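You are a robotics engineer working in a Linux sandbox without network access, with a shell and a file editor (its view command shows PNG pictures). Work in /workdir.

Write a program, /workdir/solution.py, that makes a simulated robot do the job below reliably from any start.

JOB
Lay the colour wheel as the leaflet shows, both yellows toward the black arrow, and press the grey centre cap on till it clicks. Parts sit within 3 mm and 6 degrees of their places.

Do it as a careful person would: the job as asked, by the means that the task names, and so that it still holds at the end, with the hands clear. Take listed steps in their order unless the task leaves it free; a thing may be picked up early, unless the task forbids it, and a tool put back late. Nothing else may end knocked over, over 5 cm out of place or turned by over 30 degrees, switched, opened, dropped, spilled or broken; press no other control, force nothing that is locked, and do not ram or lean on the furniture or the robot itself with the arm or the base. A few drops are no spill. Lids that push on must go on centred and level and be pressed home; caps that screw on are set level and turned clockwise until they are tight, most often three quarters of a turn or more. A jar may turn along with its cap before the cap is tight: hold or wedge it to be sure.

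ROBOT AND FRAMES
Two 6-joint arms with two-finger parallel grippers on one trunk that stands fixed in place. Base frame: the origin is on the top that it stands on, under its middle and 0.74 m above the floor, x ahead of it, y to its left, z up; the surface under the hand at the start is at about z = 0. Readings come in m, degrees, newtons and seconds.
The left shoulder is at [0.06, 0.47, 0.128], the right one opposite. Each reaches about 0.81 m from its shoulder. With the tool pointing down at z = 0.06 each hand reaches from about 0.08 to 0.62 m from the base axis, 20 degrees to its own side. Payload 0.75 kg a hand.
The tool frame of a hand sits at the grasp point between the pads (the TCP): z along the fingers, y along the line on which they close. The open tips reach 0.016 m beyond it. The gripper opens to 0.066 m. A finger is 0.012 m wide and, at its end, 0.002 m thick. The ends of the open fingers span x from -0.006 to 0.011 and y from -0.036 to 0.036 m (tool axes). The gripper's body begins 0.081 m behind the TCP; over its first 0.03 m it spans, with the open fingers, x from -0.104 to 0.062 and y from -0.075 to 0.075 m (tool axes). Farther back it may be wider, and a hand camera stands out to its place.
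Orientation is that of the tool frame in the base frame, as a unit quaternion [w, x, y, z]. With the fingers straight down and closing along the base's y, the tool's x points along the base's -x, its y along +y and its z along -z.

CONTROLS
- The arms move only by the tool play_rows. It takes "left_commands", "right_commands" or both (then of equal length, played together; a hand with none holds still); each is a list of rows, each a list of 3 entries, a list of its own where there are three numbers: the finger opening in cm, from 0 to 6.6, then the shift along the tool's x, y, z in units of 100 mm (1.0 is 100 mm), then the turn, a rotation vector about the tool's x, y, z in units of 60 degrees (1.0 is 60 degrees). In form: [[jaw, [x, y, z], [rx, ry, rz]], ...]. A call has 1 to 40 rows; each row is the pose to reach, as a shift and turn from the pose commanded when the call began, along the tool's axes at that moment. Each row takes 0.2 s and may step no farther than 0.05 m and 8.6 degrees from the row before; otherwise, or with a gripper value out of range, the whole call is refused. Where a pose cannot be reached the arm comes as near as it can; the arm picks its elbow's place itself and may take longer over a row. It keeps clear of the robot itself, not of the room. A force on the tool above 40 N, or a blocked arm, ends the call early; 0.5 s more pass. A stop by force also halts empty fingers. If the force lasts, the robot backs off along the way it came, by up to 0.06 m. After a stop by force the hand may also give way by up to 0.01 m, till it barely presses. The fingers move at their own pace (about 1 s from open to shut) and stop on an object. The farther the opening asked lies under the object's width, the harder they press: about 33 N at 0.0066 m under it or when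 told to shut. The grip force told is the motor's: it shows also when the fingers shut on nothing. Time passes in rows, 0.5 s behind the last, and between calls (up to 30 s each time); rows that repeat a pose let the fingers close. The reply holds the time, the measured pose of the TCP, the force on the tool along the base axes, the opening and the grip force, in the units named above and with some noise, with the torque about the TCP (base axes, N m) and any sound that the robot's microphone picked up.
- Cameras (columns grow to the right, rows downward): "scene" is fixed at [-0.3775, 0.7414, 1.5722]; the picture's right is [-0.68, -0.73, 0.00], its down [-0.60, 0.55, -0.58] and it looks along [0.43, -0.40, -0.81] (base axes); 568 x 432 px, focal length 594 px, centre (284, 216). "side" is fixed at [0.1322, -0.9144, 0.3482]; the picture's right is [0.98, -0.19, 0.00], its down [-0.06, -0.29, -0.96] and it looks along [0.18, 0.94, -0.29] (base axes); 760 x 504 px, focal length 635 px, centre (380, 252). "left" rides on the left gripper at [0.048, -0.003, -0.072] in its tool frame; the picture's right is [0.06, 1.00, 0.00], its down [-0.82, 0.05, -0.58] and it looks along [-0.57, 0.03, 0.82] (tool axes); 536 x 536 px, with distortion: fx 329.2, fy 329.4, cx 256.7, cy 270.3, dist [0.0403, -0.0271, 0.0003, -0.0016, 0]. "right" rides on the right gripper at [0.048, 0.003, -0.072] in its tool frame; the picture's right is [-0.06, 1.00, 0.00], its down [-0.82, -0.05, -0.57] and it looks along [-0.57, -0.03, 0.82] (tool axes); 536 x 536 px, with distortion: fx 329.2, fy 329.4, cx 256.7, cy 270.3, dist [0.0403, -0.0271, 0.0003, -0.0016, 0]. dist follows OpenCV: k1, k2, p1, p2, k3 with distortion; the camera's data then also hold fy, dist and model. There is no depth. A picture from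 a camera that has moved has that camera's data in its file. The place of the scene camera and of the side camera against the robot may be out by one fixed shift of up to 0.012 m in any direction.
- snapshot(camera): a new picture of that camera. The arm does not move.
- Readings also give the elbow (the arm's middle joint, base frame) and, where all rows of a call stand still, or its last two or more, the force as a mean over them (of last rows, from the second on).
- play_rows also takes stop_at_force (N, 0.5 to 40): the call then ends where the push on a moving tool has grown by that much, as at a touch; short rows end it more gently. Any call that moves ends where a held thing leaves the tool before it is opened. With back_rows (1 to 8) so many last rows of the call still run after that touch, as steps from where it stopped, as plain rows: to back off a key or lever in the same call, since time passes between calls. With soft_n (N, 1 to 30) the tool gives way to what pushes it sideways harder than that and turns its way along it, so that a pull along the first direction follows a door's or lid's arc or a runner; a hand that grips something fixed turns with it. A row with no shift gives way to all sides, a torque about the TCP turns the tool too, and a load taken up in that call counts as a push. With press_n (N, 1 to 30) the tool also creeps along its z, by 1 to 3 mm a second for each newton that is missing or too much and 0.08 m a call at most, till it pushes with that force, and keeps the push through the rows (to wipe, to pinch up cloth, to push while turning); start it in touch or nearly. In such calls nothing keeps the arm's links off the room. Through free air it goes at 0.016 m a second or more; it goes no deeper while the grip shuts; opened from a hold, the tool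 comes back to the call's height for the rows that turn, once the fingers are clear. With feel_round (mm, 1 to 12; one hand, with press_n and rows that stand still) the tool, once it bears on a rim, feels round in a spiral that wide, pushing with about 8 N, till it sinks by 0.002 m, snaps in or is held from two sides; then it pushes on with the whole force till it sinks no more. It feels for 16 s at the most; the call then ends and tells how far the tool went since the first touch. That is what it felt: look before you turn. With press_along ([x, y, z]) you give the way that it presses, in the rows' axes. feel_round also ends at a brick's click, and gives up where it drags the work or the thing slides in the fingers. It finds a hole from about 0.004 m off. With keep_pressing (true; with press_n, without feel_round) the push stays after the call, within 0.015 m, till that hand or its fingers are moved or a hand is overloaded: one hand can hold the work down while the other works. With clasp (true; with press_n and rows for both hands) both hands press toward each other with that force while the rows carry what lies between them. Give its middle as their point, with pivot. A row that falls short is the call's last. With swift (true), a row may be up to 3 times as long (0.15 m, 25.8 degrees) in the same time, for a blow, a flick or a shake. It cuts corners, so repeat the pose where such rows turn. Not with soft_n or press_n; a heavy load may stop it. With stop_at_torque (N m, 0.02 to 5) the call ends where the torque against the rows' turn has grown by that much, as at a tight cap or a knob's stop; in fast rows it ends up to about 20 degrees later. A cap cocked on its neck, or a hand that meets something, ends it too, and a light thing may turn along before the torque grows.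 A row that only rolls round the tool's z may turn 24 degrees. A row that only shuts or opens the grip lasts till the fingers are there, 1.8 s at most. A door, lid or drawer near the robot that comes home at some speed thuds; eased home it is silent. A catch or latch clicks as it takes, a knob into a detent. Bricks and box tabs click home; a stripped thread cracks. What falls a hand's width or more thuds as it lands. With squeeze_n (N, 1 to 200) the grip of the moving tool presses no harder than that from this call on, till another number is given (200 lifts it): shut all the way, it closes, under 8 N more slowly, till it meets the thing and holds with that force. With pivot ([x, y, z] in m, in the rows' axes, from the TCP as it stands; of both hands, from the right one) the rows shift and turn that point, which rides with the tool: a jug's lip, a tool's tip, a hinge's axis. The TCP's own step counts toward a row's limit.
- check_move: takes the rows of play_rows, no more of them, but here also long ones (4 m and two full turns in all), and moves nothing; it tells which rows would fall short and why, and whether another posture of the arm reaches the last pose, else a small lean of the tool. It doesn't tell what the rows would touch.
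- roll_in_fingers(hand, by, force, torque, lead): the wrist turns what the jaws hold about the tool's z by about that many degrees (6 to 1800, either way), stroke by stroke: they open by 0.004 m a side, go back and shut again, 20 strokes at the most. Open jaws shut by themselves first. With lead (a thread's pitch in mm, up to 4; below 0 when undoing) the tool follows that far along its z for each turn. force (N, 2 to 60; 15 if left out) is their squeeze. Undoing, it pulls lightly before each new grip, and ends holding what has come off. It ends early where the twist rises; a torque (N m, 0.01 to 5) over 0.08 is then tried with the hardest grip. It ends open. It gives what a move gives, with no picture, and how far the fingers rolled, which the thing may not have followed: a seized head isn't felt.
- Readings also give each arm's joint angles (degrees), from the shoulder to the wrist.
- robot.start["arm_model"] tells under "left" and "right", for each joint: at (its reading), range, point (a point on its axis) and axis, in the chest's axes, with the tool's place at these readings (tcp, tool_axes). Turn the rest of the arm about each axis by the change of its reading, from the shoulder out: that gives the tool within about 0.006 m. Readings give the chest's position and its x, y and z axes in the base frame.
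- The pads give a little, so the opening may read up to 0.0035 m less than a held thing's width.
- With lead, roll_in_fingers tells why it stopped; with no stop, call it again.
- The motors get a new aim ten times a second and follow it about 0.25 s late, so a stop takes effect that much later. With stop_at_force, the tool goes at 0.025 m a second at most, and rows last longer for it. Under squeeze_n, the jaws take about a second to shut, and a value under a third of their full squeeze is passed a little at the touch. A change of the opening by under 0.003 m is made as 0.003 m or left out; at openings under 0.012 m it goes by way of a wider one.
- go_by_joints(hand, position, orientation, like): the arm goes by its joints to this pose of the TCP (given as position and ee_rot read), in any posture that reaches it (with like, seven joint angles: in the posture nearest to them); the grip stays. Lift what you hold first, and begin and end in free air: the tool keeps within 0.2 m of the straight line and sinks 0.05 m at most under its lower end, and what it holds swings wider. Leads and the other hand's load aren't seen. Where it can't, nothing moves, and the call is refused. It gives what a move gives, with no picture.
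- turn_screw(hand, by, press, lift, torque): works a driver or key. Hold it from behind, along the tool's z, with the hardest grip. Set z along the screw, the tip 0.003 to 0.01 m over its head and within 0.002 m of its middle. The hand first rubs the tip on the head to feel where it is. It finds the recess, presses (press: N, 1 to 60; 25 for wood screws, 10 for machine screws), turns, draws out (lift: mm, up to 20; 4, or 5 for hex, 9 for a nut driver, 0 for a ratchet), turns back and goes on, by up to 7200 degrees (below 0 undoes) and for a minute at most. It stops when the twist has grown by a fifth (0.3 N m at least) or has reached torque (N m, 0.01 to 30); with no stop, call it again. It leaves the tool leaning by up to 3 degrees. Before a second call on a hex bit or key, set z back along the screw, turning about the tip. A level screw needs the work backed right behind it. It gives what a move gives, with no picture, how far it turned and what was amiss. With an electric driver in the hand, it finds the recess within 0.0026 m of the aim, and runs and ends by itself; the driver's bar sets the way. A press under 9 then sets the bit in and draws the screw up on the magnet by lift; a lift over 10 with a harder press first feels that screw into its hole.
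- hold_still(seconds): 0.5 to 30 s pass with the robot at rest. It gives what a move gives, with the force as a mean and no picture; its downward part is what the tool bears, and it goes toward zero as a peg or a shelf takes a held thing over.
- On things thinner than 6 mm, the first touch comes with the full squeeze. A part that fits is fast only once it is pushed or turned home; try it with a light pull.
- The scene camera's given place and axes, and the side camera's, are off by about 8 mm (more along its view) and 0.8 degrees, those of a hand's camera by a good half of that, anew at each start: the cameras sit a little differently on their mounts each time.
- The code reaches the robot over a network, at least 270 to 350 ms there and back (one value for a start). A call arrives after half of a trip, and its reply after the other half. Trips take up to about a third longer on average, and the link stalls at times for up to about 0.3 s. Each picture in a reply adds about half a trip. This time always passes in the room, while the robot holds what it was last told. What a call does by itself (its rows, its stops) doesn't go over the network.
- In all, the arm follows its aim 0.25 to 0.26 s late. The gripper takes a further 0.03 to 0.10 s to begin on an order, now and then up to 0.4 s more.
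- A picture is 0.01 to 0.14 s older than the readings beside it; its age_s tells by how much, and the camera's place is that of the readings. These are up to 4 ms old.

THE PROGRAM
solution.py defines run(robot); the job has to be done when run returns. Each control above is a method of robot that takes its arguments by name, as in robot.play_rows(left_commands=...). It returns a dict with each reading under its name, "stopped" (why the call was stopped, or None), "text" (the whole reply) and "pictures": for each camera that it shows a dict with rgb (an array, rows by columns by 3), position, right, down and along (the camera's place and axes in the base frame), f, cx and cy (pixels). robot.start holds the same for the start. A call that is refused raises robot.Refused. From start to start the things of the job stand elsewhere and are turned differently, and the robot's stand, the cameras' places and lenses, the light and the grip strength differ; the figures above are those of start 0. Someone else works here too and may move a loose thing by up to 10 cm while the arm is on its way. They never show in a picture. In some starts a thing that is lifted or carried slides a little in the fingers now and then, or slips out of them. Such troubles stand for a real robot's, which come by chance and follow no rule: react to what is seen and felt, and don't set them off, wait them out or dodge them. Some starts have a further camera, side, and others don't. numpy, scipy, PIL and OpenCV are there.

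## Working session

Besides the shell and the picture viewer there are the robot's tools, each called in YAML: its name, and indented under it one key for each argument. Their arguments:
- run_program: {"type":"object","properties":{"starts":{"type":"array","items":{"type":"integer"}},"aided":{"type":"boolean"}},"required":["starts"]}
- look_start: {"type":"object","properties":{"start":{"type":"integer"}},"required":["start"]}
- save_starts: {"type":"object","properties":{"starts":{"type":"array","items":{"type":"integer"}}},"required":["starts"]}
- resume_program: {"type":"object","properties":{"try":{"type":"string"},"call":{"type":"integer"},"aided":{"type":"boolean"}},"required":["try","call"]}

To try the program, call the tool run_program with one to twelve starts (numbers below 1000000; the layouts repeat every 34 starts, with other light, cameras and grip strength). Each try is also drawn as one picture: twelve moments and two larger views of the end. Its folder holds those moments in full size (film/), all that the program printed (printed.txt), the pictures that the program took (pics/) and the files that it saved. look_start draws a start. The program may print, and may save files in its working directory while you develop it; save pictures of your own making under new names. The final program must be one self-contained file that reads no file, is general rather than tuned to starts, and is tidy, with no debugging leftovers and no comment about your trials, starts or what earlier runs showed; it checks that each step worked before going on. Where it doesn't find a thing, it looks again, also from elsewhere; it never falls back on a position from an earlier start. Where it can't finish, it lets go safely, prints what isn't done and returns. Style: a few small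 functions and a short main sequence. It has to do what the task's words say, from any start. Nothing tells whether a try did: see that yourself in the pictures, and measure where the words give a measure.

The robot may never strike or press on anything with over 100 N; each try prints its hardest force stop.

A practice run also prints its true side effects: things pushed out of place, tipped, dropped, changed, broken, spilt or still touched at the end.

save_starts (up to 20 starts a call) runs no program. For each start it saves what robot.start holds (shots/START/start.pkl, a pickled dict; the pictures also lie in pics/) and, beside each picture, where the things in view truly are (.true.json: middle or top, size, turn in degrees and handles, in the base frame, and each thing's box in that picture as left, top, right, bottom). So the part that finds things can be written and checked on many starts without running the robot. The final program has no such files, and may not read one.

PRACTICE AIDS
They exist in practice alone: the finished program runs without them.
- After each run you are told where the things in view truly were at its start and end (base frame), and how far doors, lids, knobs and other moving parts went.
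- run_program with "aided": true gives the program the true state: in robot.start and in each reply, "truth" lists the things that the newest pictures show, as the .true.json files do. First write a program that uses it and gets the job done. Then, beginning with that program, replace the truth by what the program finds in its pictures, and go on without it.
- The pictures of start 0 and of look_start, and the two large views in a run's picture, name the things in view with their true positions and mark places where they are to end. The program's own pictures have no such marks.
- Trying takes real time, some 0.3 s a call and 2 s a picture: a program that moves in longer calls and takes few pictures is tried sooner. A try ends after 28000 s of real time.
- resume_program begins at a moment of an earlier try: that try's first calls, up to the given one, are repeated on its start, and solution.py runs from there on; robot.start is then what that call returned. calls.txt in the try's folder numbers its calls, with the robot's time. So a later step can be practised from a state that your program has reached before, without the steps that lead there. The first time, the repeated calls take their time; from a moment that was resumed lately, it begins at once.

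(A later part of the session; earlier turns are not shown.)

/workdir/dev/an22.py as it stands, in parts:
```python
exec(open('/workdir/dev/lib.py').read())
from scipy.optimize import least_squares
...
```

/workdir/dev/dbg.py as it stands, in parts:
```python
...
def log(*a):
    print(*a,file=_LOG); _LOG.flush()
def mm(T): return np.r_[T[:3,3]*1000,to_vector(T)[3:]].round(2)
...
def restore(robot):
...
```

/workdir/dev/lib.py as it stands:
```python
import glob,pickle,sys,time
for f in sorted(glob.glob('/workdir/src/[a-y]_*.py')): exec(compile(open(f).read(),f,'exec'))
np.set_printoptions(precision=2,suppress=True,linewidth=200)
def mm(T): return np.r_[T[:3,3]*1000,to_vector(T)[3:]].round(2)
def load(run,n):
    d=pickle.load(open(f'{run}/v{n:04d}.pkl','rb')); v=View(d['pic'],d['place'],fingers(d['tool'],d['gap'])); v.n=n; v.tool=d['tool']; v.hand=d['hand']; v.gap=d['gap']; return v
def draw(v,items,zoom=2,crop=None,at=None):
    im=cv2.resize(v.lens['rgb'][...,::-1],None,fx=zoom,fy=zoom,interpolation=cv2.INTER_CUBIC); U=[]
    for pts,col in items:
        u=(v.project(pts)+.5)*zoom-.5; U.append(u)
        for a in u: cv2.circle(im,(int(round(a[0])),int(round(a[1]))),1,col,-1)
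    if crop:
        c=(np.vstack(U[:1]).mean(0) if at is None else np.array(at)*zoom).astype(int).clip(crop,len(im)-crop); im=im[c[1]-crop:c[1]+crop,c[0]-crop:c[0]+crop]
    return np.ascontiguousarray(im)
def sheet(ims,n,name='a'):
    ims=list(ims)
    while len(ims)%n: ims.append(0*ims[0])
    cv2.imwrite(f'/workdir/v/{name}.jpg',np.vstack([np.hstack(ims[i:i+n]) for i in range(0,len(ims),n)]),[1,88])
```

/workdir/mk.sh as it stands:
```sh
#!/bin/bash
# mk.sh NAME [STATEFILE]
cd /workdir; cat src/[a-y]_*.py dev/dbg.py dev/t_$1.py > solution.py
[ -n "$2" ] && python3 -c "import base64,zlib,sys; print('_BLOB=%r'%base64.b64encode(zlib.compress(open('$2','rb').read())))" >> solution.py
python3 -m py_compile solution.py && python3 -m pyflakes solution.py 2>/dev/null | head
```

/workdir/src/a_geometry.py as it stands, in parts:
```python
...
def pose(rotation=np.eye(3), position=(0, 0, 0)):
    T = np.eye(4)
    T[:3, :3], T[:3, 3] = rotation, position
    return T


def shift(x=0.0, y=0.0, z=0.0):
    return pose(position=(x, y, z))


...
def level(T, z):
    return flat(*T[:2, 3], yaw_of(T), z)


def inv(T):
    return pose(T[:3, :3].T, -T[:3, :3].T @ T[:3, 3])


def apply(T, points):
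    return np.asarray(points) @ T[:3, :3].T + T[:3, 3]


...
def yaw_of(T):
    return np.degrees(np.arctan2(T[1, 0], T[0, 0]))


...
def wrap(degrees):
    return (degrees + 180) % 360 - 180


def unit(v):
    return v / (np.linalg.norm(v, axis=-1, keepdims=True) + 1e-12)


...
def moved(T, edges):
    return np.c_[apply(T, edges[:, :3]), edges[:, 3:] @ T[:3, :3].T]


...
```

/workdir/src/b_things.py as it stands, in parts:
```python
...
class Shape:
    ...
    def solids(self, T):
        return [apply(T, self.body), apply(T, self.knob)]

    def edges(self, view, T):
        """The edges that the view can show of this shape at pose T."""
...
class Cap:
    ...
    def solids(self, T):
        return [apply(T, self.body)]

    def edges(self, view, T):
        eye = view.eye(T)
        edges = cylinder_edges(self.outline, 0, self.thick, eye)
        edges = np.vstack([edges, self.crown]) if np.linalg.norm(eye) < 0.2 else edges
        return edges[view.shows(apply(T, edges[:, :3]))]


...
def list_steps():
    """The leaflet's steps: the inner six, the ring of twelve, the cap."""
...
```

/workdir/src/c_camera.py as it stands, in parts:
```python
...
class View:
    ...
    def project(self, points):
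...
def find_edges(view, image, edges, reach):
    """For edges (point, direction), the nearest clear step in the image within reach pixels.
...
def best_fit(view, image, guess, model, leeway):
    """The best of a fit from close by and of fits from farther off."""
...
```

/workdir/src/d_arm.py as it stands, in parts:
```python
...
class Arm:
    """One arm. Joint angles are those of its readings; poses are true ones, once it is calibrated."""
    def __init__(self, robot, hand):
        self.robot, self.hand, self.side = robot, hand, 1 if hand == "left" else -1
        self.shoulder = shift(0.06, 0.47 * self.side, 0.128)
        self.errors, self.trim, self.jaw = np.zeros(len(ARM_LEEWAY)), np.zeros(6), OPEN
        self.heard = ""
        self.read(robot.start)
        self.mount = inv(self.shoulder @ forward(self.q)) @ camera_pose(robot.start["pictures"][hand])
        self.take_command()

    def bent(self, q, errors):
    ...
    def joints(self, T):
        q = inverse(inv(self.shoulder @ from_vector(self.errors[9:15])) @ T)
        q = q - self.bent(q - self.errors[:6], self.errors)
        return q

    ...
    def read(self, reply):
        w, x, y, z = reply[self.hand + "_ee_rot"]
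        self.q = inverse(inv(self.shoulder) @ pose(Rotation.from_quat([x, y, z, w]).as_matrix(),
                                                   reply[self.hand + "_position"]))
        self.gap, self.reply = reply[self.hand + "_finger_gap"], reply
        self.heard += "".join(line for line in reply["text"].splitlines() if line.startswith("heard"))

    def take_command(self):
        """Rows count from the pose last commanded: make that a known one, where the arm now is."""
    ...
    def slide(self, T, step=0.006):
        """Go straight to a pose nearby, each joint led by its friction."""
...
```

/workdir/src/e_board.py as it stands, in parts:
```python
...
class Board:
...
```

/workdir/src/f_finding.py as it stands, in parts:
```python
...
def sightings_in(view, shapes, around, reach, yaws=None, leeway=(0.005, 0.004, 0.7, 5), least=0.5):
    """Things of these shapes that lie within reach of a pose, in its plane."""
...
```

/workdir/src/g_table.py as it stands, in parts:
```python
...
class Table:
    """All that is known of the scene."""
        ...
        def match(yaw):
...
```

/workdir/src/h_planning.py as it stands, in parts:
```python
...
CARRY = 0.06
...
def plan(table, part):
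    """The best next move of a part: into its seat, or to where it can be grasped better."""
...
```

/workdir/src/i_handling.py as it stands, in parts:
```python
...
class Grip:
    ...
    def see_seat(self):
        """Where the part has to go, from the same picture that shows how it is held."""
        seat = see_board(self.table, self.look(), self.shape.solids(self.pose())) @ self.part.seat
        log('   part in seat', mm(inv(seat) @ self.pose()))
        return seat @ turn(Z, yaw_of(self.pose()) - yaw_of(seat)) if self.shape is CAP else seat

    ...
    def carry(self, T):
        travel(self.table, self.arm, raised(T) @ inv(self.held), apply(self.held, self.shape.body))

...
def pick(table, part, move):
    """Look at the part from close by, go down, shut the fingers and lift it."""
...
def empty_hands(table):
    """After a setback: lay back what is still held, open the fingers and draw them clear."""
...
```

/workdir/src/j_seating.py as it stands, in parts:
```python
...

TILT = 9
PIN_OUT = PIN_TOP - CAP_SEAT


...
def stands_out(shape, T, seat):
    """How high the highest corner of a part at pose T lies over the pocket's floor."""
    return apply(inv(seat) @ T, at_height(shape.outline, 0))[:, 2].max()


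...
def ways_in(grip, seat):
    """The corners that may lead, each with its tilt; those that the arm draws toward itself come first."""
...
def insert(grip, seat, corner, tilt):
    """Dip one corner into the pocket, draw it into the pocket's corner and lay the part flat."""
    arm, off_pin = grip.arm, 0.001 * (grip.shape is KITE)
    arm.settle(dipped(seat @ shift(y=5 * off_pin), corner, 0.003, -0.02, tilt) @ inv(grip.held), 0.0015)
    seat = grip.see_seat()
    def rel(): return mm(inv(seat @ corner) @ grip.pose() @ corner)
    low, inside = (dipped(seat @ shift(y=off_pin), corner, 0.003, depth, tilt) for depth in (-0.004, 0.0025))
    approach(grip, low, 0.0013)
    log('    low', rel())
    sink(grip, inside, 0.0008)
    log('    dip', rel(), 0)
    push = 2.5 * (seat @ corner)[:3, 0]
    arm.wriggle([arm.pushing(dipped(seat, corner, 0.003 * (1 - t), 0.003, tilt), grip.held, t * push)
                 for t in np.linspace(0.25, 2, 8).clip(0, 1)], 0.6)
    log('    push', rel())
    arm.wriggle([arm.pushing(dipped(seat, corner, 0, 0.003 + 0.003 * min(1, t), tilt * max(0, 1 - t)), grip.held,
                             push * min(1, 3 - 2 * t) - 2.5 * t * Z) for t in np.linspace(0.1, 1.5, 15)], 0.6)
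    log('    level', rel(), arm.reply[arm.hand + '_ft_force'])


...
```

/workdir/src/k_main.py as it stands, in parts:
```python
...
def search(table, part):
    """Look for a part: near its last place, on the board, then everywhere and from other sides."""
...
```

run_program:
  starts: [34,36,37,38]
  aided: true

```text
start 34: the program ran to its end; ended at 2305 s after 1036 calls; force stops 0; side effects: none; picture: runs/028_start34/film.png
truly, at the start (base frame, m): colour wheel board middle [0.426, -0.024, 0.019], turned -78.0 degrees; yellow kite middle [0.663, 0.29, 0.014], turned -41.0 degrees; red kite middle [0.288, 0.479, 0.014], turned -3.0 degrees; blue kite middle [0.485, 0.243, 0.014], turned 18.0 degrees; orange triangle middle [0.533, -0.369, 0.014], turned -9.0 degrees; violet triangle middle [0.241, -0.317, 0.014], turned -91.0 degrees; green triangle middle [0.421, -0.417, 0.014], turned -95.0 degrees; yellow segment middle [0.409, -0.311, 0.014], turned -101.0 degrees; amber segment middle [0.463, 0.464, 0.014], turned 27.0 degrees; orange segment middle [0.098, -0.226, 0.014], turned 116.0 degrees; scarlet segment middle [0.36, 0.272, 0.014], turned -100.0 degrees; red segment middle [0.264, 0.174, 0.014], turned 11.0 degrees; magenta segment middle [0.167, -0.119, 0.014], turned 13.0 degrees; violet segment middle [0.06, 0.171, 0.014], turned 173.0 degrees; indigo segment middle [0.332, -0.454, 0.014], turned 148.0 degrees; blue segment middle [0.21, 0.39, 0.014], turned -62.0 degrees
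truly, at the end (base frame, m): colour wheel board middle [0.424, -0.023, 0.019], turned -78.0 degrees; yellow kite middle [0.461, -0.015, 0.03], turned -78.0 degrees; red kite middle [0.413, -0.059, 0.03], turned 162.0 degrees; blue kite middle [0.399, 0.005, 0.03], turned 42.0 degrees; orange triangle middle [0.464, -0.066, 0.03], turned -138.0 degrees; violet triangle middle [0.368, -0.035, 0.03], turned 102.0 degrees; green triangle middle [0.442, 0.031, 0.03], turned -18.0 degrees; yellow segment middle [0.519, -0.003, 0.03], turned -77.0 degrees; amber segment middle [0.517, -0.053, 0.03], turned -108.0 degrees; orange segment middle [0.49, -0.095, 0.03], turned -138.0 degrees; scarlet segment middle [0.445, -0.118, 0.03], turned -168.0 degrees; red segment middle [0.395, -0.115, 0.03], turned 162.0 degrees; magenta segment middle [0.353, -0.088, 0.03], turned 131.0 degrees; violet segment middle [0.329, -0.043, 0.03], turned 102.0 degrees; indigo segment middle [0.333, 0.007, 0.03], turned 72.0 degrees; blue segment middle [0.36, 0.049, 0.03], turned 42.0 degrees
The green triangle needs another try: it does not go into its pocket
The green triangle needs another try: it does not go into its pocket

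start 36: the program ran to its end; ended at 2175 s after 932 calls; force stops 0; side effects: none; picture: runs/028_start36/film.png
truly, at the start (base frame, m): colour wheel board middle [0.39, 0.1, 0.019], turned -90.0 degrees; yellow kite middle [0.233, 0.541, 0.014], turned -177.0 degrees; red kite middle [0.525, 0.475, 0.014], turned -124.0 degrees; blue kite middle [0.324, 0.424, 0.014], turned -122.0 degrees; orange triangle middle [0.532, -0.114, 0.014], turned 72.0 degrees; violet triangle middle [0.393, -0.148, 0.014], turned -119.0 degrees; green triangle middle [0.163, -0.173, 0.014], turned 89.0 degrees; yellow segment middle [0.279, -0.134, 0.014], turned -106.0 degrees; amber segment middle [0.22, 0.446, 0.014], turned 6.0 degrees; orange segment middle [0.105, -0.254, 0.014], turned -93.0 degrees; scarlet segment middle [0.371, 0.532, 0.014], turned -142.0 degrees; red segment middle [0.171, 0.105, 0.014], turned 1.0 degrees; magenta segment middle [0.167, 0.03, 0.014], turned -3.0 degrees; violet segment middle [0.079, 0.243, 0.014], turned 53.0 degrees; indigo segment middle [0.301, -0.307, 0.014], turned 128.0 degrees; blue segment middle [0.175, 0.241, 0.014], turned -85.0 degrees
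truly, at the end (base frame, m): colour wheel board middle [0.389, 0.1, 0.019], turned -90.0 degrees; yellow kite middle [0.427, 0.1, 0.03], turned -90.0 degrees; red kite middle [0.371, 0.067, 0.03], turned 150.0 degrees; blue kite middle [0.37, 0.132, 0.03], turned 30.0 degrees; orange triangle middle [0.418, 0.05, 0.03], turned -150.0 degrees; violet triangle middle [0.332, 0.1, 0.03], turned 90.0 degrees; green triangle middle [0.419, 0.15, 0.03], turned -30.0 degrees; yellow segment middle [0.486, 0.1, 0.03], turned -90.0 degrees; amber segment middle [0.473, 0.051, 0.03], turned -119.0 degrees; orange segment middle [0.105, -0.25, 0.014], turned -93.0 degrees; scarlet segment middle [0.371, 0.532, 0.014], turned -142.0 degrees; red segment middle [0.171, 0.105, 0.014], turned 1.0 degrees; magenta segment middle [0.167, 0.03, 0.014], turned -3.0 degrees; violet segment middle [0.079, 0.243, 0.014], turned 53.0 degrees; indigo segment middle [0.301, -0.307, 0.014], turned 128.0 degrees; blue segment middle [0.175, 0.241, 0.014], turned -85.0 degrees
The orange segment needs another try: the board is not where it was
The orange segment needs another try: the board is not where it was
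The orange segment needs another try: the board is not where it was
The orange segment needs another try: the board is not where it was
The orange segment needs another try: the board is not where it was
The orange segment needs another try: the board is not where it was
The orange segment needs another try: the board is not where it was
The orange segment needs another try: the board is not where it was
The orange segment needs another try: the board is not where it was
The orange segment needs another try: the board is not where it was
The orange segment needs another try: the board is not where it was
The orange segment needs another try: the board is not where it was
Stopped: the orange segment could not be seated. Not done: orange segment, scarlet segment, red segment, magenta segment, violet segment, indigo segment, blue segment, teal segment, green segment, lime segment, grey cap

start 37: the program ran to its end; ended at 1989 s after 889 calls; force stops 0; side effects: none; picture: runs/028_start37/film.png
truly, at the start (base frame, m): colour wheel board middle [0.414, 0.093, 0.019], turned -88.0 degrees; yellow kite middle [0.322, 0.406, 0.014], turned -102.0 degrees; red kite middle [0.421, 0.38, 0.014], turned 2.0 degrees; blue kite middle [0.178, 0.319, 0.014], turned 8.0 degrees; orange triangle middle [0.398, -0.422, 0.014], turned 170.0 degrees; violet triangle middle [0.592, -0.29, 0.014], turned 118.0 degrees; green triangle middle [0.416, -0.306, 0.014], turned -62.0 degrees; yellow segment middle [0.123, 0.097, 0.014], turned 168.0 degrees; amber segment middle [0.515, 0.433, 0.014], turned -62.0 degrees; orange segment middle [0.065, -0.146, 0.014], turned -155.0 degrees; scarlet segment middle [0.213, 0.543, 0.014], turned -162.0 degrees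; red segment middle [0.19, 0.218, 0.014], turned 125.0 degrees; magenta segment middle [0.31, -0.194, 0.014], turned 90.0 degrees; violet segment middle [0.47, 0.29, 0.014], turned 158.0 degrees; indigo segment middle [0.194, -0.275, 0.014], turned -157.0 degrees; blue segment middle [0.312, 0.516, 0.014], turned -113.0 degrees
truly, at the end (base frame, m): colour wheel board middle [0.413, 0.094, 0.019], turned -88.0 degrees; yellow kite middle [0.451, 0.095, 0.03], turned -87.0 degrees; red kite middle [0.395, 0.061, 0.03], turned 152.0 degrees; blue kite middle [0.393, 0.125, 0.03], turned 32.0 degrees; orange triangle middle [0.443, 0.045, 0.03], turned -148.0 degrees; violet triangle middle [0.355, 0.091, 0.03], turned 92.0 degrees; green triangle middle [0.441, 0.144, 0.03], turned -28.0 degrees; yellow segment middle [0.509, 0.097, 0.03], turned -88.0 degrees; amber segment middle [0.499, 0.048, 0.03], turned -118.0 degrees; orange segment middle [0.465, 0.012, 0.03], turned -148.0 degrees; scarlet segment middle [0.416, -0.003, 0.03], turned -177.0 degrees; red segment middle [0.368, 0.008, 0.03], turned 153.0 degrees; magenta segment middle [0.331, 0.042, 0.03], turned 122.0 degrees; violet segment middle [0.317, 0.09, 0.03], turned 92.0 degrees; indigo segment middle [0.328, 0.139, 0.03], turned 62.0 degrees; blue segment middle [0.362, 0.175, 0.03], turned 32.0 degrees
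The scarlet segment needs another try: out of reach
The scarlet segment needs another try: out of reach
The scarlet segment needs another try: out of reach
The scarlet segment needs another try: out of reach
The violet segment needs another try: it is not where it was

start 38: the program ran to its end; ended at 1939 s after 847 calls; force stops 0; side effects: none; picture: runs/028_start38/film.png
truly, at the start (base frame, m): colour wheel board middle [0.383, 0.11, 0.019], turned -92.0 degrees; yellow kite middle [0.423, 0.387, 0.014], turned -102.0 degrees; red kite middle [0.303, 0.366, 0.014], turned -89.0 degrees; blue kite middle [0.17, 0.318, 0.014], turned -89.0 degrees; orange triangle middle [0.521, -0.137, 0.014], turned 97.0 degrees; violet triangle middle [0.386, -0.116, 0.014], turned -75.0 degrees; green triangle middle [0.39, -0.397, 0.014], turned -104.0 degrees; yellow segment middle [0.16, 0.071, 0.014], turned -44.0 degrees; amber segment middle [0.154, 0.207, 0.014], turned 50.0 degrees; orange segment middle [0.38, -0.217, 0.014], turned 6.0 degrees; scarlet segment middle [0.275, 0.489, 0.014], turned 76.0 degrees; red segment middle [0.316, 0.585, 0.014], turned -160.0 degrees; magenta segment middle [0.068, -0.263, 0.014], turned 31.0 degrees; violet segment middle [0.538, 0.381, 0.014], turned -67.0 degrees; indigo segment middle [0.37, -0.288, 0.014], turned -133.0 degrees; blue segment middle [0.422, 0.294, 0.014], turned -92.0 degrees
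truly, at the end (base frame, m): colour wheel board middle [0.383, 0.11, 0.019], turned -92.0 degrees; yellow kite middle [0.421, 0.109, 0.03], turned -92.0 degrees; red kite middle [0.363, 0.079, 0.03], turned 148.0 degrees; blue kite middle [0.365, 0.143, 0.03], turned 28.0 degrees; orange triangle middle [0.411, 0.059, 0.03], turned -152.0 degrees; violet triangle middle [0.325, 0.111, 0.03], turned 88.0 degrees; green triangle middle [0.415, 0.158, 0.03], turned -32.0 degrees; yellow segment middle [0.48, 0.107, 0.03], turned -92.0 degrees; amber segment middle [0.465, 0.06, 0.03], turned -122.0 degrees; orange segment middle [0.429, 0.026, 0.03], turned -152.0 degrees; scarlet segment middle [0.381, 0.013, 0.03], turned 178.0 degrees; red segment middle [0.333, 0.027, 0.03], turned 148.0 degrees; magenta segment middle [0.299, 0.065, 0.03], turned 118.0 degrees; violet segment middle [0.287, 0.113, 0.03], turned 88.0 degrees; indigo segment middle [0.301, 0.161, 0.03], turned 59.0 degrees; blue segment middle [0.337, 0.195, 0.03], turned 28.0 degrees
The yellow kite needs another try: it is not where it was
The violet segment needs another try: it is not where it was
The violet segment needs another try: it is not where it was
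The green segment needs another try: it is not where it was
```

```bash
cd /workdir; cat > dev/sum.py <<'E'
import sys,glob,re
for d in sorted(glob.glob('/workdir/runs/%s*'%sys.argv[1])):
    try: L=open(d+'/log.txt').read().split('\n')
    except: continue
    outs=[l.split() for l in L if l.startswith('OUT')]
    print(d[14:], 'ins %d/%d'%(sum(o[4]=='True' for o in outs),len(outs)), 'relays',sum(bool(re.match(r'\w+ \w+ (left|right) False',l)) for l in L), [l for l in L if l.startswith('END')])
    seen={}
    for l in L:
        if l.startswith(('FAIL','WRONG','CHECK')) and not l.endswith(('[]','{}')) or ('missing' in l and not l.endswith('[]')):
            k=re.sub(r'\d+','',l)[:60]; seen[k]=seen.get(k,0)+1
            if seen[k]<=2: print('   ',re.sub(r'.*missing','missing',l)[:170])
E
python3 dev/sum.py 028
```

```text
028_start34 ins 18/32 relays 6 ['END 2305.2 1037 941']
    WRONG [('indigo segment', 20)]
    FAIL green triangle Setback('it does not go into its pocket') 98 ['', '']
    CHECK {'orange triangle': (2, 3), 'violet triangle': (3, 5)}
    FAIL green triangle Setback('it does not go into its pocket') 121 ['', '']
    CHECK {'orange triangle': (2, 3), 'violet triangle': (3, 5)}
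    CHECK {'yellow kite': (3, 4), 'orange triangle': (2, 4)}
    CHECK {'orange triangle': (3, 4), 'green triangle': (4, 5)}
    CHECK {'orange triangle': (3, 4)}
028_start36 ins 9/9 relays 4 ['END 2175.2 933 858']
    CHECK {'orange triangle': (2, 5)}
    CHECK {'orange triangle': (3, 4), 'green triangle': (2, 3)}
    FAIL orange segment Setback('the board is not where it was') 128 ['', '']
    CHECK {'orange triangle': (3, 4), 'violet triangle': (4, 5), 'yellow segment': (2, 3)}
    FAIL orange segment Setback('the board is not where it was') 141 ['', '']
    CHECK {'orange triangle': (3, 4), 'green triangle': (3, 4), 'yellow segment': (2, 3)}
    CHECK {'orange triangle': (3, 4)}
    CHECK {'orange triangle': (3, 4), 'violet triangle': (4, 5), 'yellow segment': (3, 4)}
    CHECK {'orange triangle': (3, 4), 'green triangle': (3, 4), 'yellow segment': (3, 4)}
    CHECK {'yellow kite': (3, 4), 'orange triangle': (3, 4), 'green triangle': (3, 4), 'yellow segment': (2, 3)}
    CHECK {'yellow kite': (3, 4), 'orange triangle': (3, 4), 'yellow segment': (3, 4)}
028_start37 ins 18/18 relays 5 ['END 1988.9 890 813']
    WRONG [('orange triangle', 24), ('violet triangle', 26), ('green triangle', 18), ('scarlet segment', 15), ('magenta segment', 21), ('violet segment', 19), ('indigo segmen
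    FAIL scarlet segment Stopped('out of reach') 119 ['', '']
    FAIL scarlet segment Stopped('out of reach') 130 ['', '']
    FAIL violet segment Setback('it is not where it was') 181 ['', '']
    CHECK {'green triangle': (3, 4)}
    CHECK {'red kite': (4, 5)}
028_start38 ins 18/18 relays 5 ['END 1938.6 848 795']
    FAIL yellow kite Setback('it is not where it was') 54 ['', '']
    CHECK {'orange triangle': (4, 5)}
    FAIL violet segment Setback('it is not where it was') 148 ['', '']
    CHECK {'green triangle': (4, 5), 'scarlet segment': (0, 0)}
    FAIL violet segment Setback('it is not where it was') 159 ['', '']
    CHECK {'green triangle': (4, 5)}
    FAIL green segment Setback('it is not where it was') 196 ['', '']
    CHECK {'green triangle': (3, 5), 'orange segment': (0, 0), 'scarlet segment': (0, 0)}
    CHECK {'orange triangle': (4, 5), 'violet triangle': (4, 5)}
```

View /workdir/runs/028_start34/film.png

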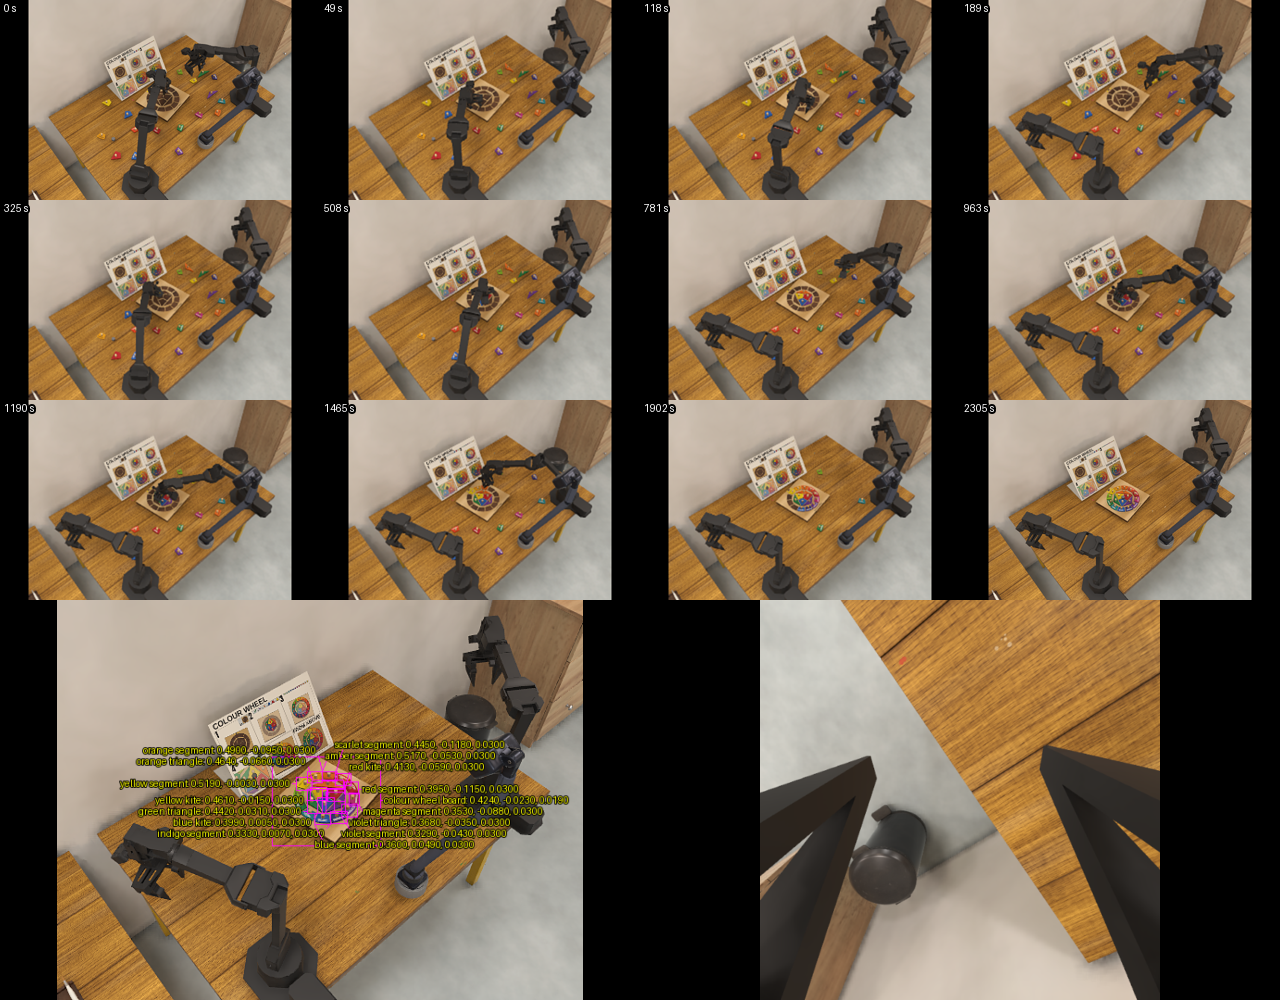

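```bash
cd /workdir && grep -A34 "^green triangle" runs/028_start34/log.txt | grep -v "^--\|^      \|^check" | sed 's/  */ /g' | cut -c1-120 | head -44; echo; grep -m1 -B6 "^FAIL" runs/028_start36/log.txt | sed 's/  */ /g'| cut -c1-120
```

```text
green triangle right True [-154.91 -64.16 -32.93] [ 56. 56. 48. -11. 53. -146.]
 seen 85 [-0.52 0.71 -1.19 0.02 0.08 -0.08] abs [ 431.75 -409.61 1.92]
 gap 0.0115 27.7 [-0.63 -0.16 1.38 0.17 0.2 -0.06]
 held 86 [-0.89 -0.67 -0.58 -0.26 -0.04 -0.04] 0.97
 held 87 [-0.03 0.21 -2.37 0.28 -0.09 0.72] 0.94
 board [-0.3 0.26 -0.19 0. -0.01 0.01] 0.93
 part in seat [ 1.53 0.04 51.35 0.94 -0.1 0.54]
 try 0 corner heading 17 9
 held 88 [ 0.03 0.02 0.16 0.08 0.1 -0.02] 0.94
 board [-0.1 0.13 0.27 -0.02 0.06 -0.01] 0.81
 part in seat [ 1.09 -3.83 26.28 -9.07 -0.01 -0.18]
 low [-2.64 -0.56 12.52 -0.09 8.68 -0.04]
 dip [-3.54 -1.23 4.1 -0.13 8.96 0.08] 0
 push [ 6.06 3.01 13.89 -0.15 7.66 0.47]
 level [ 4.38 3.79 5.81 -0.18 -0.47 0.79] [6.8, 12.2, 5.8]
 held 89 [ 0. -0.49 0.35 -0.36 0.2 0.06] 0.96
 board [ 0.55 -0.38 -0.36 0.1 0.25 -0.04] 0.84
 part in seat [-2.46 4.52 7. -0.12 0.06 0.9 ]
OUT green triangle 0 False [-2.46 4.52 7. -0.12 0.06 0.9 ]
 try 1 corner heading 17 9
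 held 90 [-0.24 0.07 0.15 -0.5 0.35 -0.04] 0.97
 board [-0.51 0.39 -0.19 -0.02 0.05 0.05] 0.83
 part in seat [ 1.72 -2.81 28.68 -9.31 0.56 -0.03]
 low [-3.09 1. 6.01 0.05 9.28 -0. ]
 dip [-1.98 0.76 1.57 -0.26 9.05 0.43] 0
 push [ 3.91 5.33 8.78 -0.04 8.48 0.36]
 level [ 5.19 4.61 5.98 -0.51 -0.75 0.88] [4.4, 6.1, 6.7]
 held 91 [-0.39 -0.64 0.95 -1.11 0.67 0.81] 1.00
 board [ 0.36 -0.43 -0.21 0.15 0.2 -0.11] 0.83
 part in seat [-3.38 5.18 7.21 -0.51 0.37 1.84]
OUT green triangle 1 False [-3.38 5.18 7.21 -0.51 0.37 1.84]
 try 2 corner heading 16 9
 held 92 [-0.06 0.12 -0.1 0.14 0.07 0.05] 1.00
 board [-0.18 0.17 -0.11 -0.03 0.06 0.1 ] 0.85
 part in seat [ 1.63 -2.62 33.61 -8.27 -0.19 -0.06]
green triangle right True [-154.91 -64.16 -32.93] [ 56. 56. 48. -11. 53. -146.]
 seen 108 [-0.6 0.97 -0.93 0.07 0.07 -0.1 ] abs [ 430.22 -411.51 2.18]
 gap 0.0115 28.0 [ 0.03 0.68 0.32 -0. 0.1 0.09]
 held 109 [-0.62 -0.41 -1.02 -0.3 -0.17 -0.11] 0.99
 held 110 [-0.02 0.14 -1.25 0.19 -0.01 2.08] 1.00
 board [ 0.12 0.1 -0.2 -0.03 -0.02 0.02] 0.89
 part in seat [-1.72 0.52 52.6 0.96 -0.27 2.08]
 try 0 corner heading 17 9
 held 111 [ 0.04 -0.02 0.05 -0.09 -0.03 -0.01] 1.00

orange segment right True [ 63.14 -152.43 8.87] [ 49. 59. 40. 10. 66. 152.]
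 seen 125 [ 0.17 -0.02 -1.26 -0.34 -0.04 0.12] abs [ 90.26 -256.14 2.17]
 gap 0.0115 31.6 [-0.02 0.78 0.54 -0.14 0.06 -0.1 ]
 held 126 [ 0.2 -0.52 -0.34 -0.29 -0.24 -0.12] 1.00
 held 127 [ 0.16 -0.08 0.14 -0.02 0.23 0.12] 0.98
 board [ 0.53 -0.27 -0.01 0.18 0.13 0.28] 0.40
FAIL orange segment Setback('the board is not where it was') 128 ['', '']
```

```bash
cd /workdir && head -1 runs/028_start37/log.txt | cut -c1-200; grep "^  seen" runs/028_start37/log.txt | sed 's/  */ /g' | cut -c1-100 | head -12; grep -m1 -B3 "^FAIL" runs/028_start37/log.txt | sed 's/  */ /g'| cut -c1-120
```

```text
board [420.31 106.13  22.     0.     0.   -87.14] leaflet [610.31 106.13   0.     0.     0.     0.  ] missing []
 seen 53 [-0.48 0.1 -0.83 0.21 -0.06 0.02] abs [319.54 417.06 0.92]
 seen 59 [ 0.03 0.9 2.3 -0.02 -0.02 0.04] abs [421.12 391.64 -0.4 ]
 seen 65 [ 0.39 -0.23 -1.84 -0. -0. -0.03] abs [178.9 324.65 1.11]
 seen 71 [-0.02 0.08 0.85 0.18 -0.26 0.1 ] abs [ 417.1 -407.6 0.48]
 seen 73 [ 1.18 -0.99 -0.41 -0.07 0.05 -0. ] abs [160.94 -40.27 -0.41]
 seen 79 [ 0.46 3.38 -2.86 0.46 0.01 0.12] abs [ 607.52 -272.68 -3.59]
 seen 81 [ 2.95 -1.72 -0.1 -0.06 -0.11 -0.3 ] abs [162.46 -41.57 -0.1 ]
 seen 87 [ 0.5 0.08 -1.98 0. -0.15 0.01] abs [ 430. -294.24 0.1 ]
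 seen 89 [ 1.65 -0.2 0.38 -0.12 -0.1 0.1 ] abs [162.08 -39.79 0.38]
 seen 100 [ 0.8 -0.15 3.17 -0.15 0.02 -0.19] abs [130.61 107.18 2.1 ]
 seen 106 [-0.84 0.46 0.1 -0.12 0.06 0.13] abs [507.73 446.19 0.88]
 seen 112 [-0.12 -0.16 -0.91 -0.13 -0.05 0.15] abs [ 74.33 -136.92 2.49]
== state 419 scarlet segment
scarlet segment left True [-105.62 -137.65 -7.39] [ -50. 57. 43. -8. 72. -157.]
 seen 118 [-0.52 1.59 1.95 -0.23 -0.02 0.24] abs [206.96 555.22 1.49]
FAIL scarlet segment Stopped('out of reach') 119 ['', '']
```

```bash
cd /workdir && cat > dev/ins2.py <<'E'
import sys,glob,re,numpy as np
np.set_printoptions(precision=1,suppress=True,linewidth=200)
def vec(l): return np.array([float(x) for x in re.findall(r'-?\d+\.\d*',l[l.index('['):l.index(']')])])
rows=[]
for d in sorted(sum([glob.glob('/workdir/runs/%s*'%a) for a in sys.argv[1].split(',')],[])):
    for l in open(d+'/log.txt'):
        m=re.match(r'(\w+ \w+) (left|right) True',l)
        if m: name=m[1]; q=vec(l[l.rindex('['):]); hand=m[2]
        if l.startswith('  try'): h=int(l.split()[4]); k=int(l.split()[1])
        if l.startswith('    low'): low=vec(l)
        if l.startswith('    dip'): dip=vec(l)
        if l.startswith('    push'): push=vec(l)
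        if l.startswith('OUT'): rows.append((d[-2:],name,k,h,q[2],low[2],dip[2],push[2],push[0],l.split()[4]=='True'))
for lo,hi in ((0,30),(30,60),(60,90),(90,120),(120,150),(150,181)):
    r=[x for x in rows if lo<=abs(x[3])<hi]
    if r:
        a=np.array([x[4:] for x in r],float); print(lo,hi,len(r),'ok',int(a[:,-1].sum()),'low,dip,push z,push x: mean',a[:,1:5].mean(0),'sd',a[:,1:5].std(0),'max',a[:,1:5].max(0))
if len(sys.argv)>2:
  for x in rows:
    if not x[-1] or x[7]>5.5: print(*x)
E
python3 dev/ins2.py 028 1
```

```text
0 30 19 ok 5 low,dip,push z,push x: mean [9.9 3.  7.  2.9] sd [3.1 0.9 3.1 2. ] max [14.9  4.3 13.9  6.1]
60 90 4 ok 4 low,dip,push z,push x: mean [9.9 2.9 2.8 0.6] sd [0.9 0.8 0.4 0.4] max [10.9  4.   3.5  1.1]
90 120 5 ok 5 low,dip,push z,push x: mean [ 9.1  3.1  1.  -0.3] sd [0.9 0.5 0.2 0.5] max [10.3  4.   1.2  0.4]
120 150 14 ok 14 low,dip,push z,push x: mean [10.3  3.   1.2 -0.5] sd [1.1 0.7 0.7 0.8] max [12.   4.2  2.8  0.7]
150 181 35 ok 35 low,dip,push z,push x: mean [ 9.9  3.6  1.2 -0.9] sd [1.  0.8 1.4 1. ] max [11.8  6.2  6.1  1.4]
34 green triangle 0 17 48.0 12.52 4.1 13.89 6.06 False
34 green triangle 1 17 48.0 6.01 1.57 8.78 3.91 False
34 green triangle 2 16 48.0 14.94 4.29 8.59 4.3 False
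34 green triangle 3 16 48.0 10.42 2.26 7.58 3.26 False
34 green triangle 4 16 48.0 12.9 2.5 7.18 2.67 False
34 green triangle 0 17 48.0 6.97 3.39 8.3 4.61 False
34 green triangle 1 17 48.0 7.68 2.65 7.85 3.72 False
34 green triangle 2 16 48.0 5.91 1.57 5.82 6.04 False
34 green triangle 3 16 48.0 14.15 3.04 9.31 3.3 False
34 green triangle 4 16 48.0 11.69 2.37 6.51 3.43 False
34 green triangle 0 17 48.0 12.05 3.99 12.73 3.68 False
34 green triangle 1 17 48.0 10.76 1.74 7.28 2.85 False
34 green triangle 2 16 48.0 11.42 3.89 6.65 3.91 False
34 green triangle 3 16 48.0 11.83 2.65 7.46 3.55 False
34 amber segment 0 160 44.0 10.61 6.16 6.07 -1.77 True
```

```bash
cd /workdir && python3 - <<'E'
def sub(f,a,b,n=1):
    s=open(f).read(); assert s.count(a)>=1,(f,a); open(f,'w').write(s.replace(a,b) if n==0 else s.replace(a,b,n))
sub('src/j_seating.py','''    push = 2.5 * (seat @ corner)[:3, 0]
''','''    push = 2.5 * (seat @ corner)[:3, 0]
    sinking = 0.6 + OUTWARD[0] * max(0, unit(push) @ unit(seat[:3, 3] - arm.shoulder[:3, 3]))
''')
sub('src/j_seating.py','.clip(0, 1)], 0.6)','.clip(0, 1)], sinking)')
sub('src/j_seating.py','np.linspace(0.1, 1.5, 15)], 0.6)','np.linspace(0.1, 1.5, 15)], sinking)')
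sub('src/j_seating.py','TILT = 9\n','TILT = 9\nOUTWARD = [0.8]\n')
sub('src/d_arm.py','''                self.take_command()
                raise''','''                log('STOP', reason, self.reply["text"][-400:].replace("\\n", "|"), self.q, rows[i:i + 22][-1])
                self.take_command()
                raise''')
E
cat > dev/t_rep.py <<'E'
def run(robot):
    table=restore(robot); part=next(p for p in table.parts if not p.seated)
    move=plan(table,part); log(part.name, move.arm.hand, move.final, move.arm.joints(move.goal @ move.grasp).round())
    for rnd in range(3):
      grip=pick(table,part,move); grip.carry(move.goal); seat=grip.see_seat()
      for k,o in enumerate((0.5,0.8,1.1,1.4)):
        OUTWARD[0]=o; corner,tilt=ways_in(grip,seat)[0]
        log('  try', k, 'corner heading', round(wrap(yaw_of(seat @ corner) - grip.arm.q[0])), tilt)
        insert(grip,seat,corner,tilt); seat=grip.see_seat()
        log('OUT', grip.part.name, k, stands_out(grip.shape, grip.pose(), seat) < 0.0045, mm(inv(seat) @ grip.pose()))
        grip.slide(shift(z=0.025) @ grip.pose())
      empty_hands(table)
E
grep "== state" runs/028_start34/log.txt | sed -n 6p; grep "== state" runs/028_start37/log.txt | grep scarlet
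```

```text
== state 287 green triangle
== state 419 scarlet segment
```

```bash
cd /workdir && ./mk.sh rep runs/028_start34/state0287.pkl
```

```text
(no output)
```

resume_program:
  try: "028_start34"
  call: 287
  aided: true

```text
start 34: the program crashed; ended at 795 s after 83 calls; force stops 0; side effects: wheel triangle green is still touched; picture: runs/029_start34/film.png
truly, at the start (base frame, m): colour wheel board middle [0.426, -0.024, 0.019], turned -78.0 degrees; yellow kite middle [0.663, 0.29, 0.014], turned -41.0 degrees; red kite middle [0.288, 0.479, 0.014], turned -3.0 degrees; blue kite middle [0.485, 0.243, 0.014], turned 18.0 degrees; orange triangle middle [0.533, -0.369, 0.014], turned -9.0 degrees; violet triangle middle [0.241, -0.317, 0.014], turned -91.0 degrees; green triangle middle [0.421, -0.417, 0.014], turned -95.0 degrees; yellow segment middle [0.409, -0.311, 0.014], turned -101.0 degrees; amber segment middle [0.463, 0.464, 0.014], turned 27.0 degrees; orange segment middle [0.098, -0.226, 0.014], turned 116.0 degrees; scarlet segment middle [0.36, 0.272, 0.014], turned -100.0 degrees; red segment middle [0.264, 0.174, 0.014], turned 11.0 degrees; magenta segment middle [0.167, -0.119, 0.014], turned 13.0 degrees; violet segment middle [0.06, 0.171, 0.014], turned 173.0 degrees; indigo segment middle [0.332, -0.454, 0.014], turned 148.0 degrees; blue segment middle [0.21, 0.39, 0.014], turned -62.0 degrees
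truly, at the end (base frame, m): colour wheel board middle [0.426, -0.025, 0.019], turned -78.0 degrees; yellow kite middle [0.462, -0.016, 0.03], turned -78.0 degrees; red kite middle [0.414, -0.06, 0.03], turned 162.0 degrees; blue kite middle [0.401, 0.003, 0.03], turned 42.0 degrees; orange triangle middle [0.465, -0.067, 0.03], turned -138.0 degrees; violet triangle middle [0.37, -0.036, 0.03], turned 102.0 degrees; green triangle middle [0.447, 0.031, 0.036], turned -10.0 degrees; yellow segment middle [0.409, -0.311, 0.014], turned -101.0 degrees; amber segment middle [0.463, 0.464, 0.014], turned 27.0 degrees; orange segment middle [0.098, -0.226, 0.014], turned 116.0 degrees; scarlet segment middle [0.36, 0.272, 0.014], turned -100.0 degrees; red segment middle [0.264, 0.174, 0.014], turned 11.0 degrees; magenta segment middle [0.167, -0.119, 0.014], turned 13.0 degrees; violet segment middle [0.06, 0.171, 0.014], turned 173.0 degrees; indigo segment middle [0.332, -0.454, 0.014], turned 148.0 degrees; blue segment middle [0.21, 0.39, 0.014], turned -62.0 degrees
Traceback (most recent call last):
  File "solution.py", line 1454, in run
    insert(grip,seat,corner,tilt); seat=grip.see_seat()
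                                        ~~~~~~~~~~~~~^^
  File "solution.py", line 1064, in see_seat
    seat = see_board(self.table, self.look(), self.shape.solids(self.pose())) @ self.part.seat
                                 ~~~~~~~~~^^
  File "solution.py", line 1058, in look
    raise Setback("it is not seen in the hand")
<run_path>.Setback: it is not seen in the hand
```

```bash
cd /workdir && grep "try\|low\|dip\|push\|level\|OUT" runs/029_start34/log.txt | sed 's/  */ /g;s/green triangle//;s/corner heading//' | awk '{printf "%s ", substr($0,1,30)} /OUT/{print ""}'
```

```text
 try 0  17 9  low [-3.6 -0.32 7.55 0.04 9.1  dip [-2.72 -1.16 1.21 -0.22 9  push [ 4.56 4.35 8.21 -0.09 8  level [ 6.11 3.63 5.82 -0.34  OUT  0 False [-1.97 6.15 7.1 - 
 try 1  17 9  low [-3.73 0.87 7.53 0.1 9.3   dip [-2.76 0.21 1.38 -0.36 8.  push [ 0.54 0.66 1.89 -0.08 8  level [-0.07 1.53 -0.3 0.01 0 OUT  1 True [ 0.9 -0.42 1.94 - 
 try 2  17 9  low [-3.97 0.25 8.68 0.02 9.1  dip [-3.53 0.34 3.45 -0.18 8.  push [-0.19 0.96 0.5 -0.08 9.  level [ 1. -0.05 -2.52 -0.3 - OUT  2 True [ 2.26 -0.79 -0.89 
 try 3  17 9  low [-2.76 0.53 12.45 0.03 8.  dip [-2.11 0.84 3.62 0.01 9.0  push [0.43 0.61 4.08 0.13 9.0  level [ 0.9 0.37 -0.9 -0.18 0 OUT  3 True [ 0.5 0.52 0.81 -0 
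 try 0  17 9  low [-3.95 -0.52 6.94 -0.15 9  dip [-3.2 -0.08 2.53 -0.06 9.  push [1.61 0.57 6.24 0.04 8.7  level [ 2.86 -3.03 4.39 -0.46 
```

```bash
cd /workdir && sed -i 's/(0.5,0.8,1.1,1.4)/(1.2,0.9,1.5,1.2,0.9)/' dev/t_rep.py && python3 - <<'E'
s=open('/workdir/dev/t_rep.py').read()
s=s.replace("insert(grip,seat,corner,tilt); seat=grip.see_seat()\n","insert(grip,seat,corner,tilt)\n        try: seat=grip.see_seat()\n        except Setback: log('OUT lost'); break\n").replace("      empty_hands(table)\n","      empty_hands(table); search(table,part)\n")
open('/workdir/dev/t_rep.py','w').write(s)
E
./mk.sh rep runs/028_start34/state0287.pkl
```

```text
(no output)
```

resume_program:
  try: "028_start34"
  call: 287
  aided: true

```text
start 34: the program ran to its end; ended at 1170 s after 253 calls; force stops 0; side effects: none; picture: runs/030_start34/film.png
truly, at the start (base frame, m): colour wheel board middle [0.426, -0.024, 0.019], turned -78.0 degrees; yellow kite middle [0.663, 0.29, 0.014], turned -41.0 degrees; red kite middle [0.288, 0.479, 0.014], turned -3.0 degrees; blue kite middle [0.485, 0.243, 0.014], turned 18.0 degrees; orange triangle middle [0.533, -0.369, 0.014], turned -9.0 degrees; violet triangle middle [0.241, -0.317, 0.014], turned -91.0 degrees; green triangle middle [0.421, -0.417, 0.014], turned -95.0 degrees; yellow segment middle [0.409, -0.311, 0.014], turned -101.0 degrees; amber segment middle [0.463, 0.464, 0.014], turned 27.0 degrees; orange segment middle [0.098, -0.226, 0.014], turned 116.0 degrees; scarlet segment middle [0.36, 0.272, 0.014], turned -100.0 degrees; red segment middle [0.264, 0.174, 0.014], turned 11.0 degrees; magenta segment middle [0.167, -0.119, 0.014], turned 13.0 degrees; violet segment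 middle [0.06, 0.171, 0.014], turned 173.0 degrees; indigo segment middle [0.332, -0.454, 0.014], turned 148.0 degrees; blue segment middle [0.21, 0.39, 0.014], turned -62.0 degrees
truly, at the end (base frame, m): colour wheel board middle [0.428, -0.022, 0.019], turned -78.0 degrees; yellow kite middle [0.464, -0.014, 0.03], turned -78.0 degrees; red kite middle [0.416, -0.057, 0.03], turned 162.0 degrees; blue kite middle [0.403, 0.006, 0.03], turned 42.0 degrees; orange triangle middle [0.466, -0.065, 0.03], turned -138.0 degrees; violet triangle middle [0.371, -0.033, 0.03], turned 102.0 degrees; green triangle middle [0.42, -0.422, 0.014], turned -95.0 degrees; yellow segment middle [0.409, -0.311, 0.014], turned -101.0 degrees; amber segment middle [0.463, 0.464, 0.014], turned 27.0 degrees; orange segment middle [0.098, -0.226, 0.014], turned 116.0 degrees; scarlet segment middle [0.36, 0.272, 0.014], turned -100.0 degrees; red segment middle [0.264, 0.174, 0.014], turned 11.0 degrees; magenta segment middle [0.167, -0.119, 0.014], turned 13.0 degrees; violet segment middle [0.06, 0.171, 0.014], turned 173.0 degrees; indigo segment middle [0.332, -0.454, 0.014], turned 148.0 degrees; blue segment middle [0.21, 0.39, 0.014], turned -62.0 degrees
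```

```bash
cd /workdir && grep "try\|low\|dip\|push\|level\|OUT" runs/030_start34/log.txt | sed 's/  */ /g;s/green triangle//;s/corner heading//;s/\[ */ /' | awk '/try/{next} /OUT/{print $3,$4,$5,$6,$7,$8,$9; next} {printf "%s %.1f %.1f %.1f | ", $1,$2,$3,$4}'
```

```text
low -3.5 0.9 7.7 | dip -2.8 0.1 3.0 | push -0.2 0.9 0.1 | level 0.5 0.4 -1.8 | True 0.63 -0.09 2.39 0.13 -0.67 0.13]
low -2.8 -0.1 6.5 | dip -2.5 -0.5 3.6 | push -0.0 1.1 0.5 | level 0.9 1.4 0.1 | True 0.47 0.36 1.87 -1.48 0.53 0.
low -3.5 -0.2 5.7 | dip -2.5 -0.5 2.7 | push -0.6 -0.6 0.7 | level 0.2 0.2 0.8 | True 0.73 0.29 1. -0.78 0.5 -0.11]
low -2.5 0.8 9.3 | dip -3.6 1.4 3.0 | push -0.2 1.2 0.4 | level 0.5 1.5 0.5 | True 0.11 0.27 1.14 -0.67 0.69 0.18]
low -3.6 0.3 11.3 | dip -1.9 -0.1 4.3 | push -0.2 1.0 0.3 | level 0.1 1.5 0.7 | True 0.27 0.44 0.9 -0.3 0.47 0.24]
low -3.1 0.3 7.1 | dip -2.8 -0.2 3.7 | push 0.3 0.3 0.5 | level 1.4 0.1 -1.4 | True 0.43 0.16 0.25 -0.41 -0.61 0.05]
low -2.8 0.9 10.2 | dip -1.8 0.6 2.9 | push -0.5 1.3 2.5 | level 0.8 1.0 -0.2 | True 0.61 0.37 1.48 -1.01 -0.1 0.07]
low -2.6 -0.5 16.2 | dip -3.2 -0.8 4.0 | push -0.2 0.9 1.1 | level 0.8 0.8 0.5 | True 0.41 0.64 0.53 -0.34 -0.12 0.1
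low -2.5 0.5 7.9 | dip -2.2 0.6 3.9 | push 0.4 0.4 0.7 | level 0.7 0.4 -2.1 | True 2.24 -0.74 -0.19 0.21 0.03 0.2
low -3.4 0.3 6.3 | dip -3.2 0.4 1.3 | push -0.3 0.6 0.1 | level 0.5 0.9 -0.1 | True 0.69 0.4 1.06 -0.45 -0.18 0.13]
low -3.2 1.1 6.5 | dip -2.4 0.8 1.2 | push 0.1 0.2 -0.4 | level 1.0 0.5 -1.1 | True 0.64 0.53 0.26 -0.48 -0.63 0.03]
low -3.1 -0.7 10.5 | dip -2.6 -0.5 2.5 | push -1.1 0.2 0.1 | level 0.3 0.8 0.0 | True 0.55 0.37 1.03 -0.58 0.08 0.06]
low -4.2 -0.1 2.4 | dip -4.2 -0.1 2.4 | push -0.8 0.1 0.9 | level 0.4 1.1 0.4 | True 0.32 0.52 1.09 -0.28 0.65 0.23]
low -2.9 1.2 6.3 | dip -2.6 1.1 1.6 | push -0.2 1.3 0.2 | level 1.3 1.2 0.2 | True 0.46 0.38 0.58 -0.14 -0.17 0.16]
low -2.7 1.0 9.4 | dip -2.3 1.6 1.5 | push 0.2 0.8 0.4 | level 1.2 1.1 0.2 | True 0.2 0.61 1.37 -0.08 1. 0.27]
```

```bash
cd /workdir && sed -i '/^OUTWARD/d; s/OUTWARD\[0\]/1.1/' src/j_seating.py && cat >> dev/lib.py <<'E'
def state(run,view):
    "table as saved last before this view"
    best=None
    for f in sorted(glob.glob(run+'/state*.pkl')):
        d=pickle.load(open(f,'rb'))
        if d['nv']<=view: best=d
    t=Table.__new__(Table); t.steps=list_steps(); t.parts=sum(t.steps,[]); t.board=Board(t.parts[:-1]); t.board.pose=best['board']; t.leaflet=best['leaflet']; t.obstacles=best['obstacles']
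    for p,(T,s) in zip(t.parts,best['parts']): p.pose,p.seated=T,s
    t.arms=[]
    for a in best['arms']: arm=Arm.__new__(Arm); arm.__dict__.update(a); t.arms.append(arm)
    return t
def log(*a): print(*a)
def part(t,name): return next(p for p in t.parts if p.name==name)
E
cat > dev/an23.py <<'E'
exec(open('/workdir/dev/lib.py').read())
R='/workdir/runs/'
run=R+'028_start36'; v=load(run,127); t=state(run,127); p=part(t,'orange segment'); b=t.board
held=shift(z=CARRY-0.016)@b.pose@p.seat
T,sh=best_fit(v,v.pale,b.pose,lambda T:b.edges(v,T,p.shape.solids(held)),(0.003,0.001,0.3,1)); print(sh)
e=moved(T,b.edges(v,T,p.shape.solids(held))); st,nr,fo=find_edges(v,v.pale,e,1.5); ok=fo&(np.linalg.norm(st-v.project(e[:,:3]),axis=1)<.8)
ims=[draw(v,[(e[ok,:3],(0,255,0)),(e[~ok,:3],(0,0,255))],1.5)]
for run,n,name in (('028_start37',180,'violet segment'),('028_start38',147,'violet segment'),('028_start38',195,'green segment')):
    v=load(R+run,n); t=state(R+run,n); p=part(t,name)
    ims.append(draw(v,[(apply(p.pose,p.shape.top[:,:3]),(0,0,255))],1.5))
    for s in sightings_in(v,[p.shape],level(p.pose,0),.02,range(-12,13,3),(.004,.004,.5,4),.3): print(n,mm(inv(p.pose)@s.pose),round(s.weight,2),sorted((round(d,1),k) for k,d in s.doubts.items())[:3])
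sheet(ims,2)
E
python3 dev/an23.py
```

```text
0.39565217391304347
```

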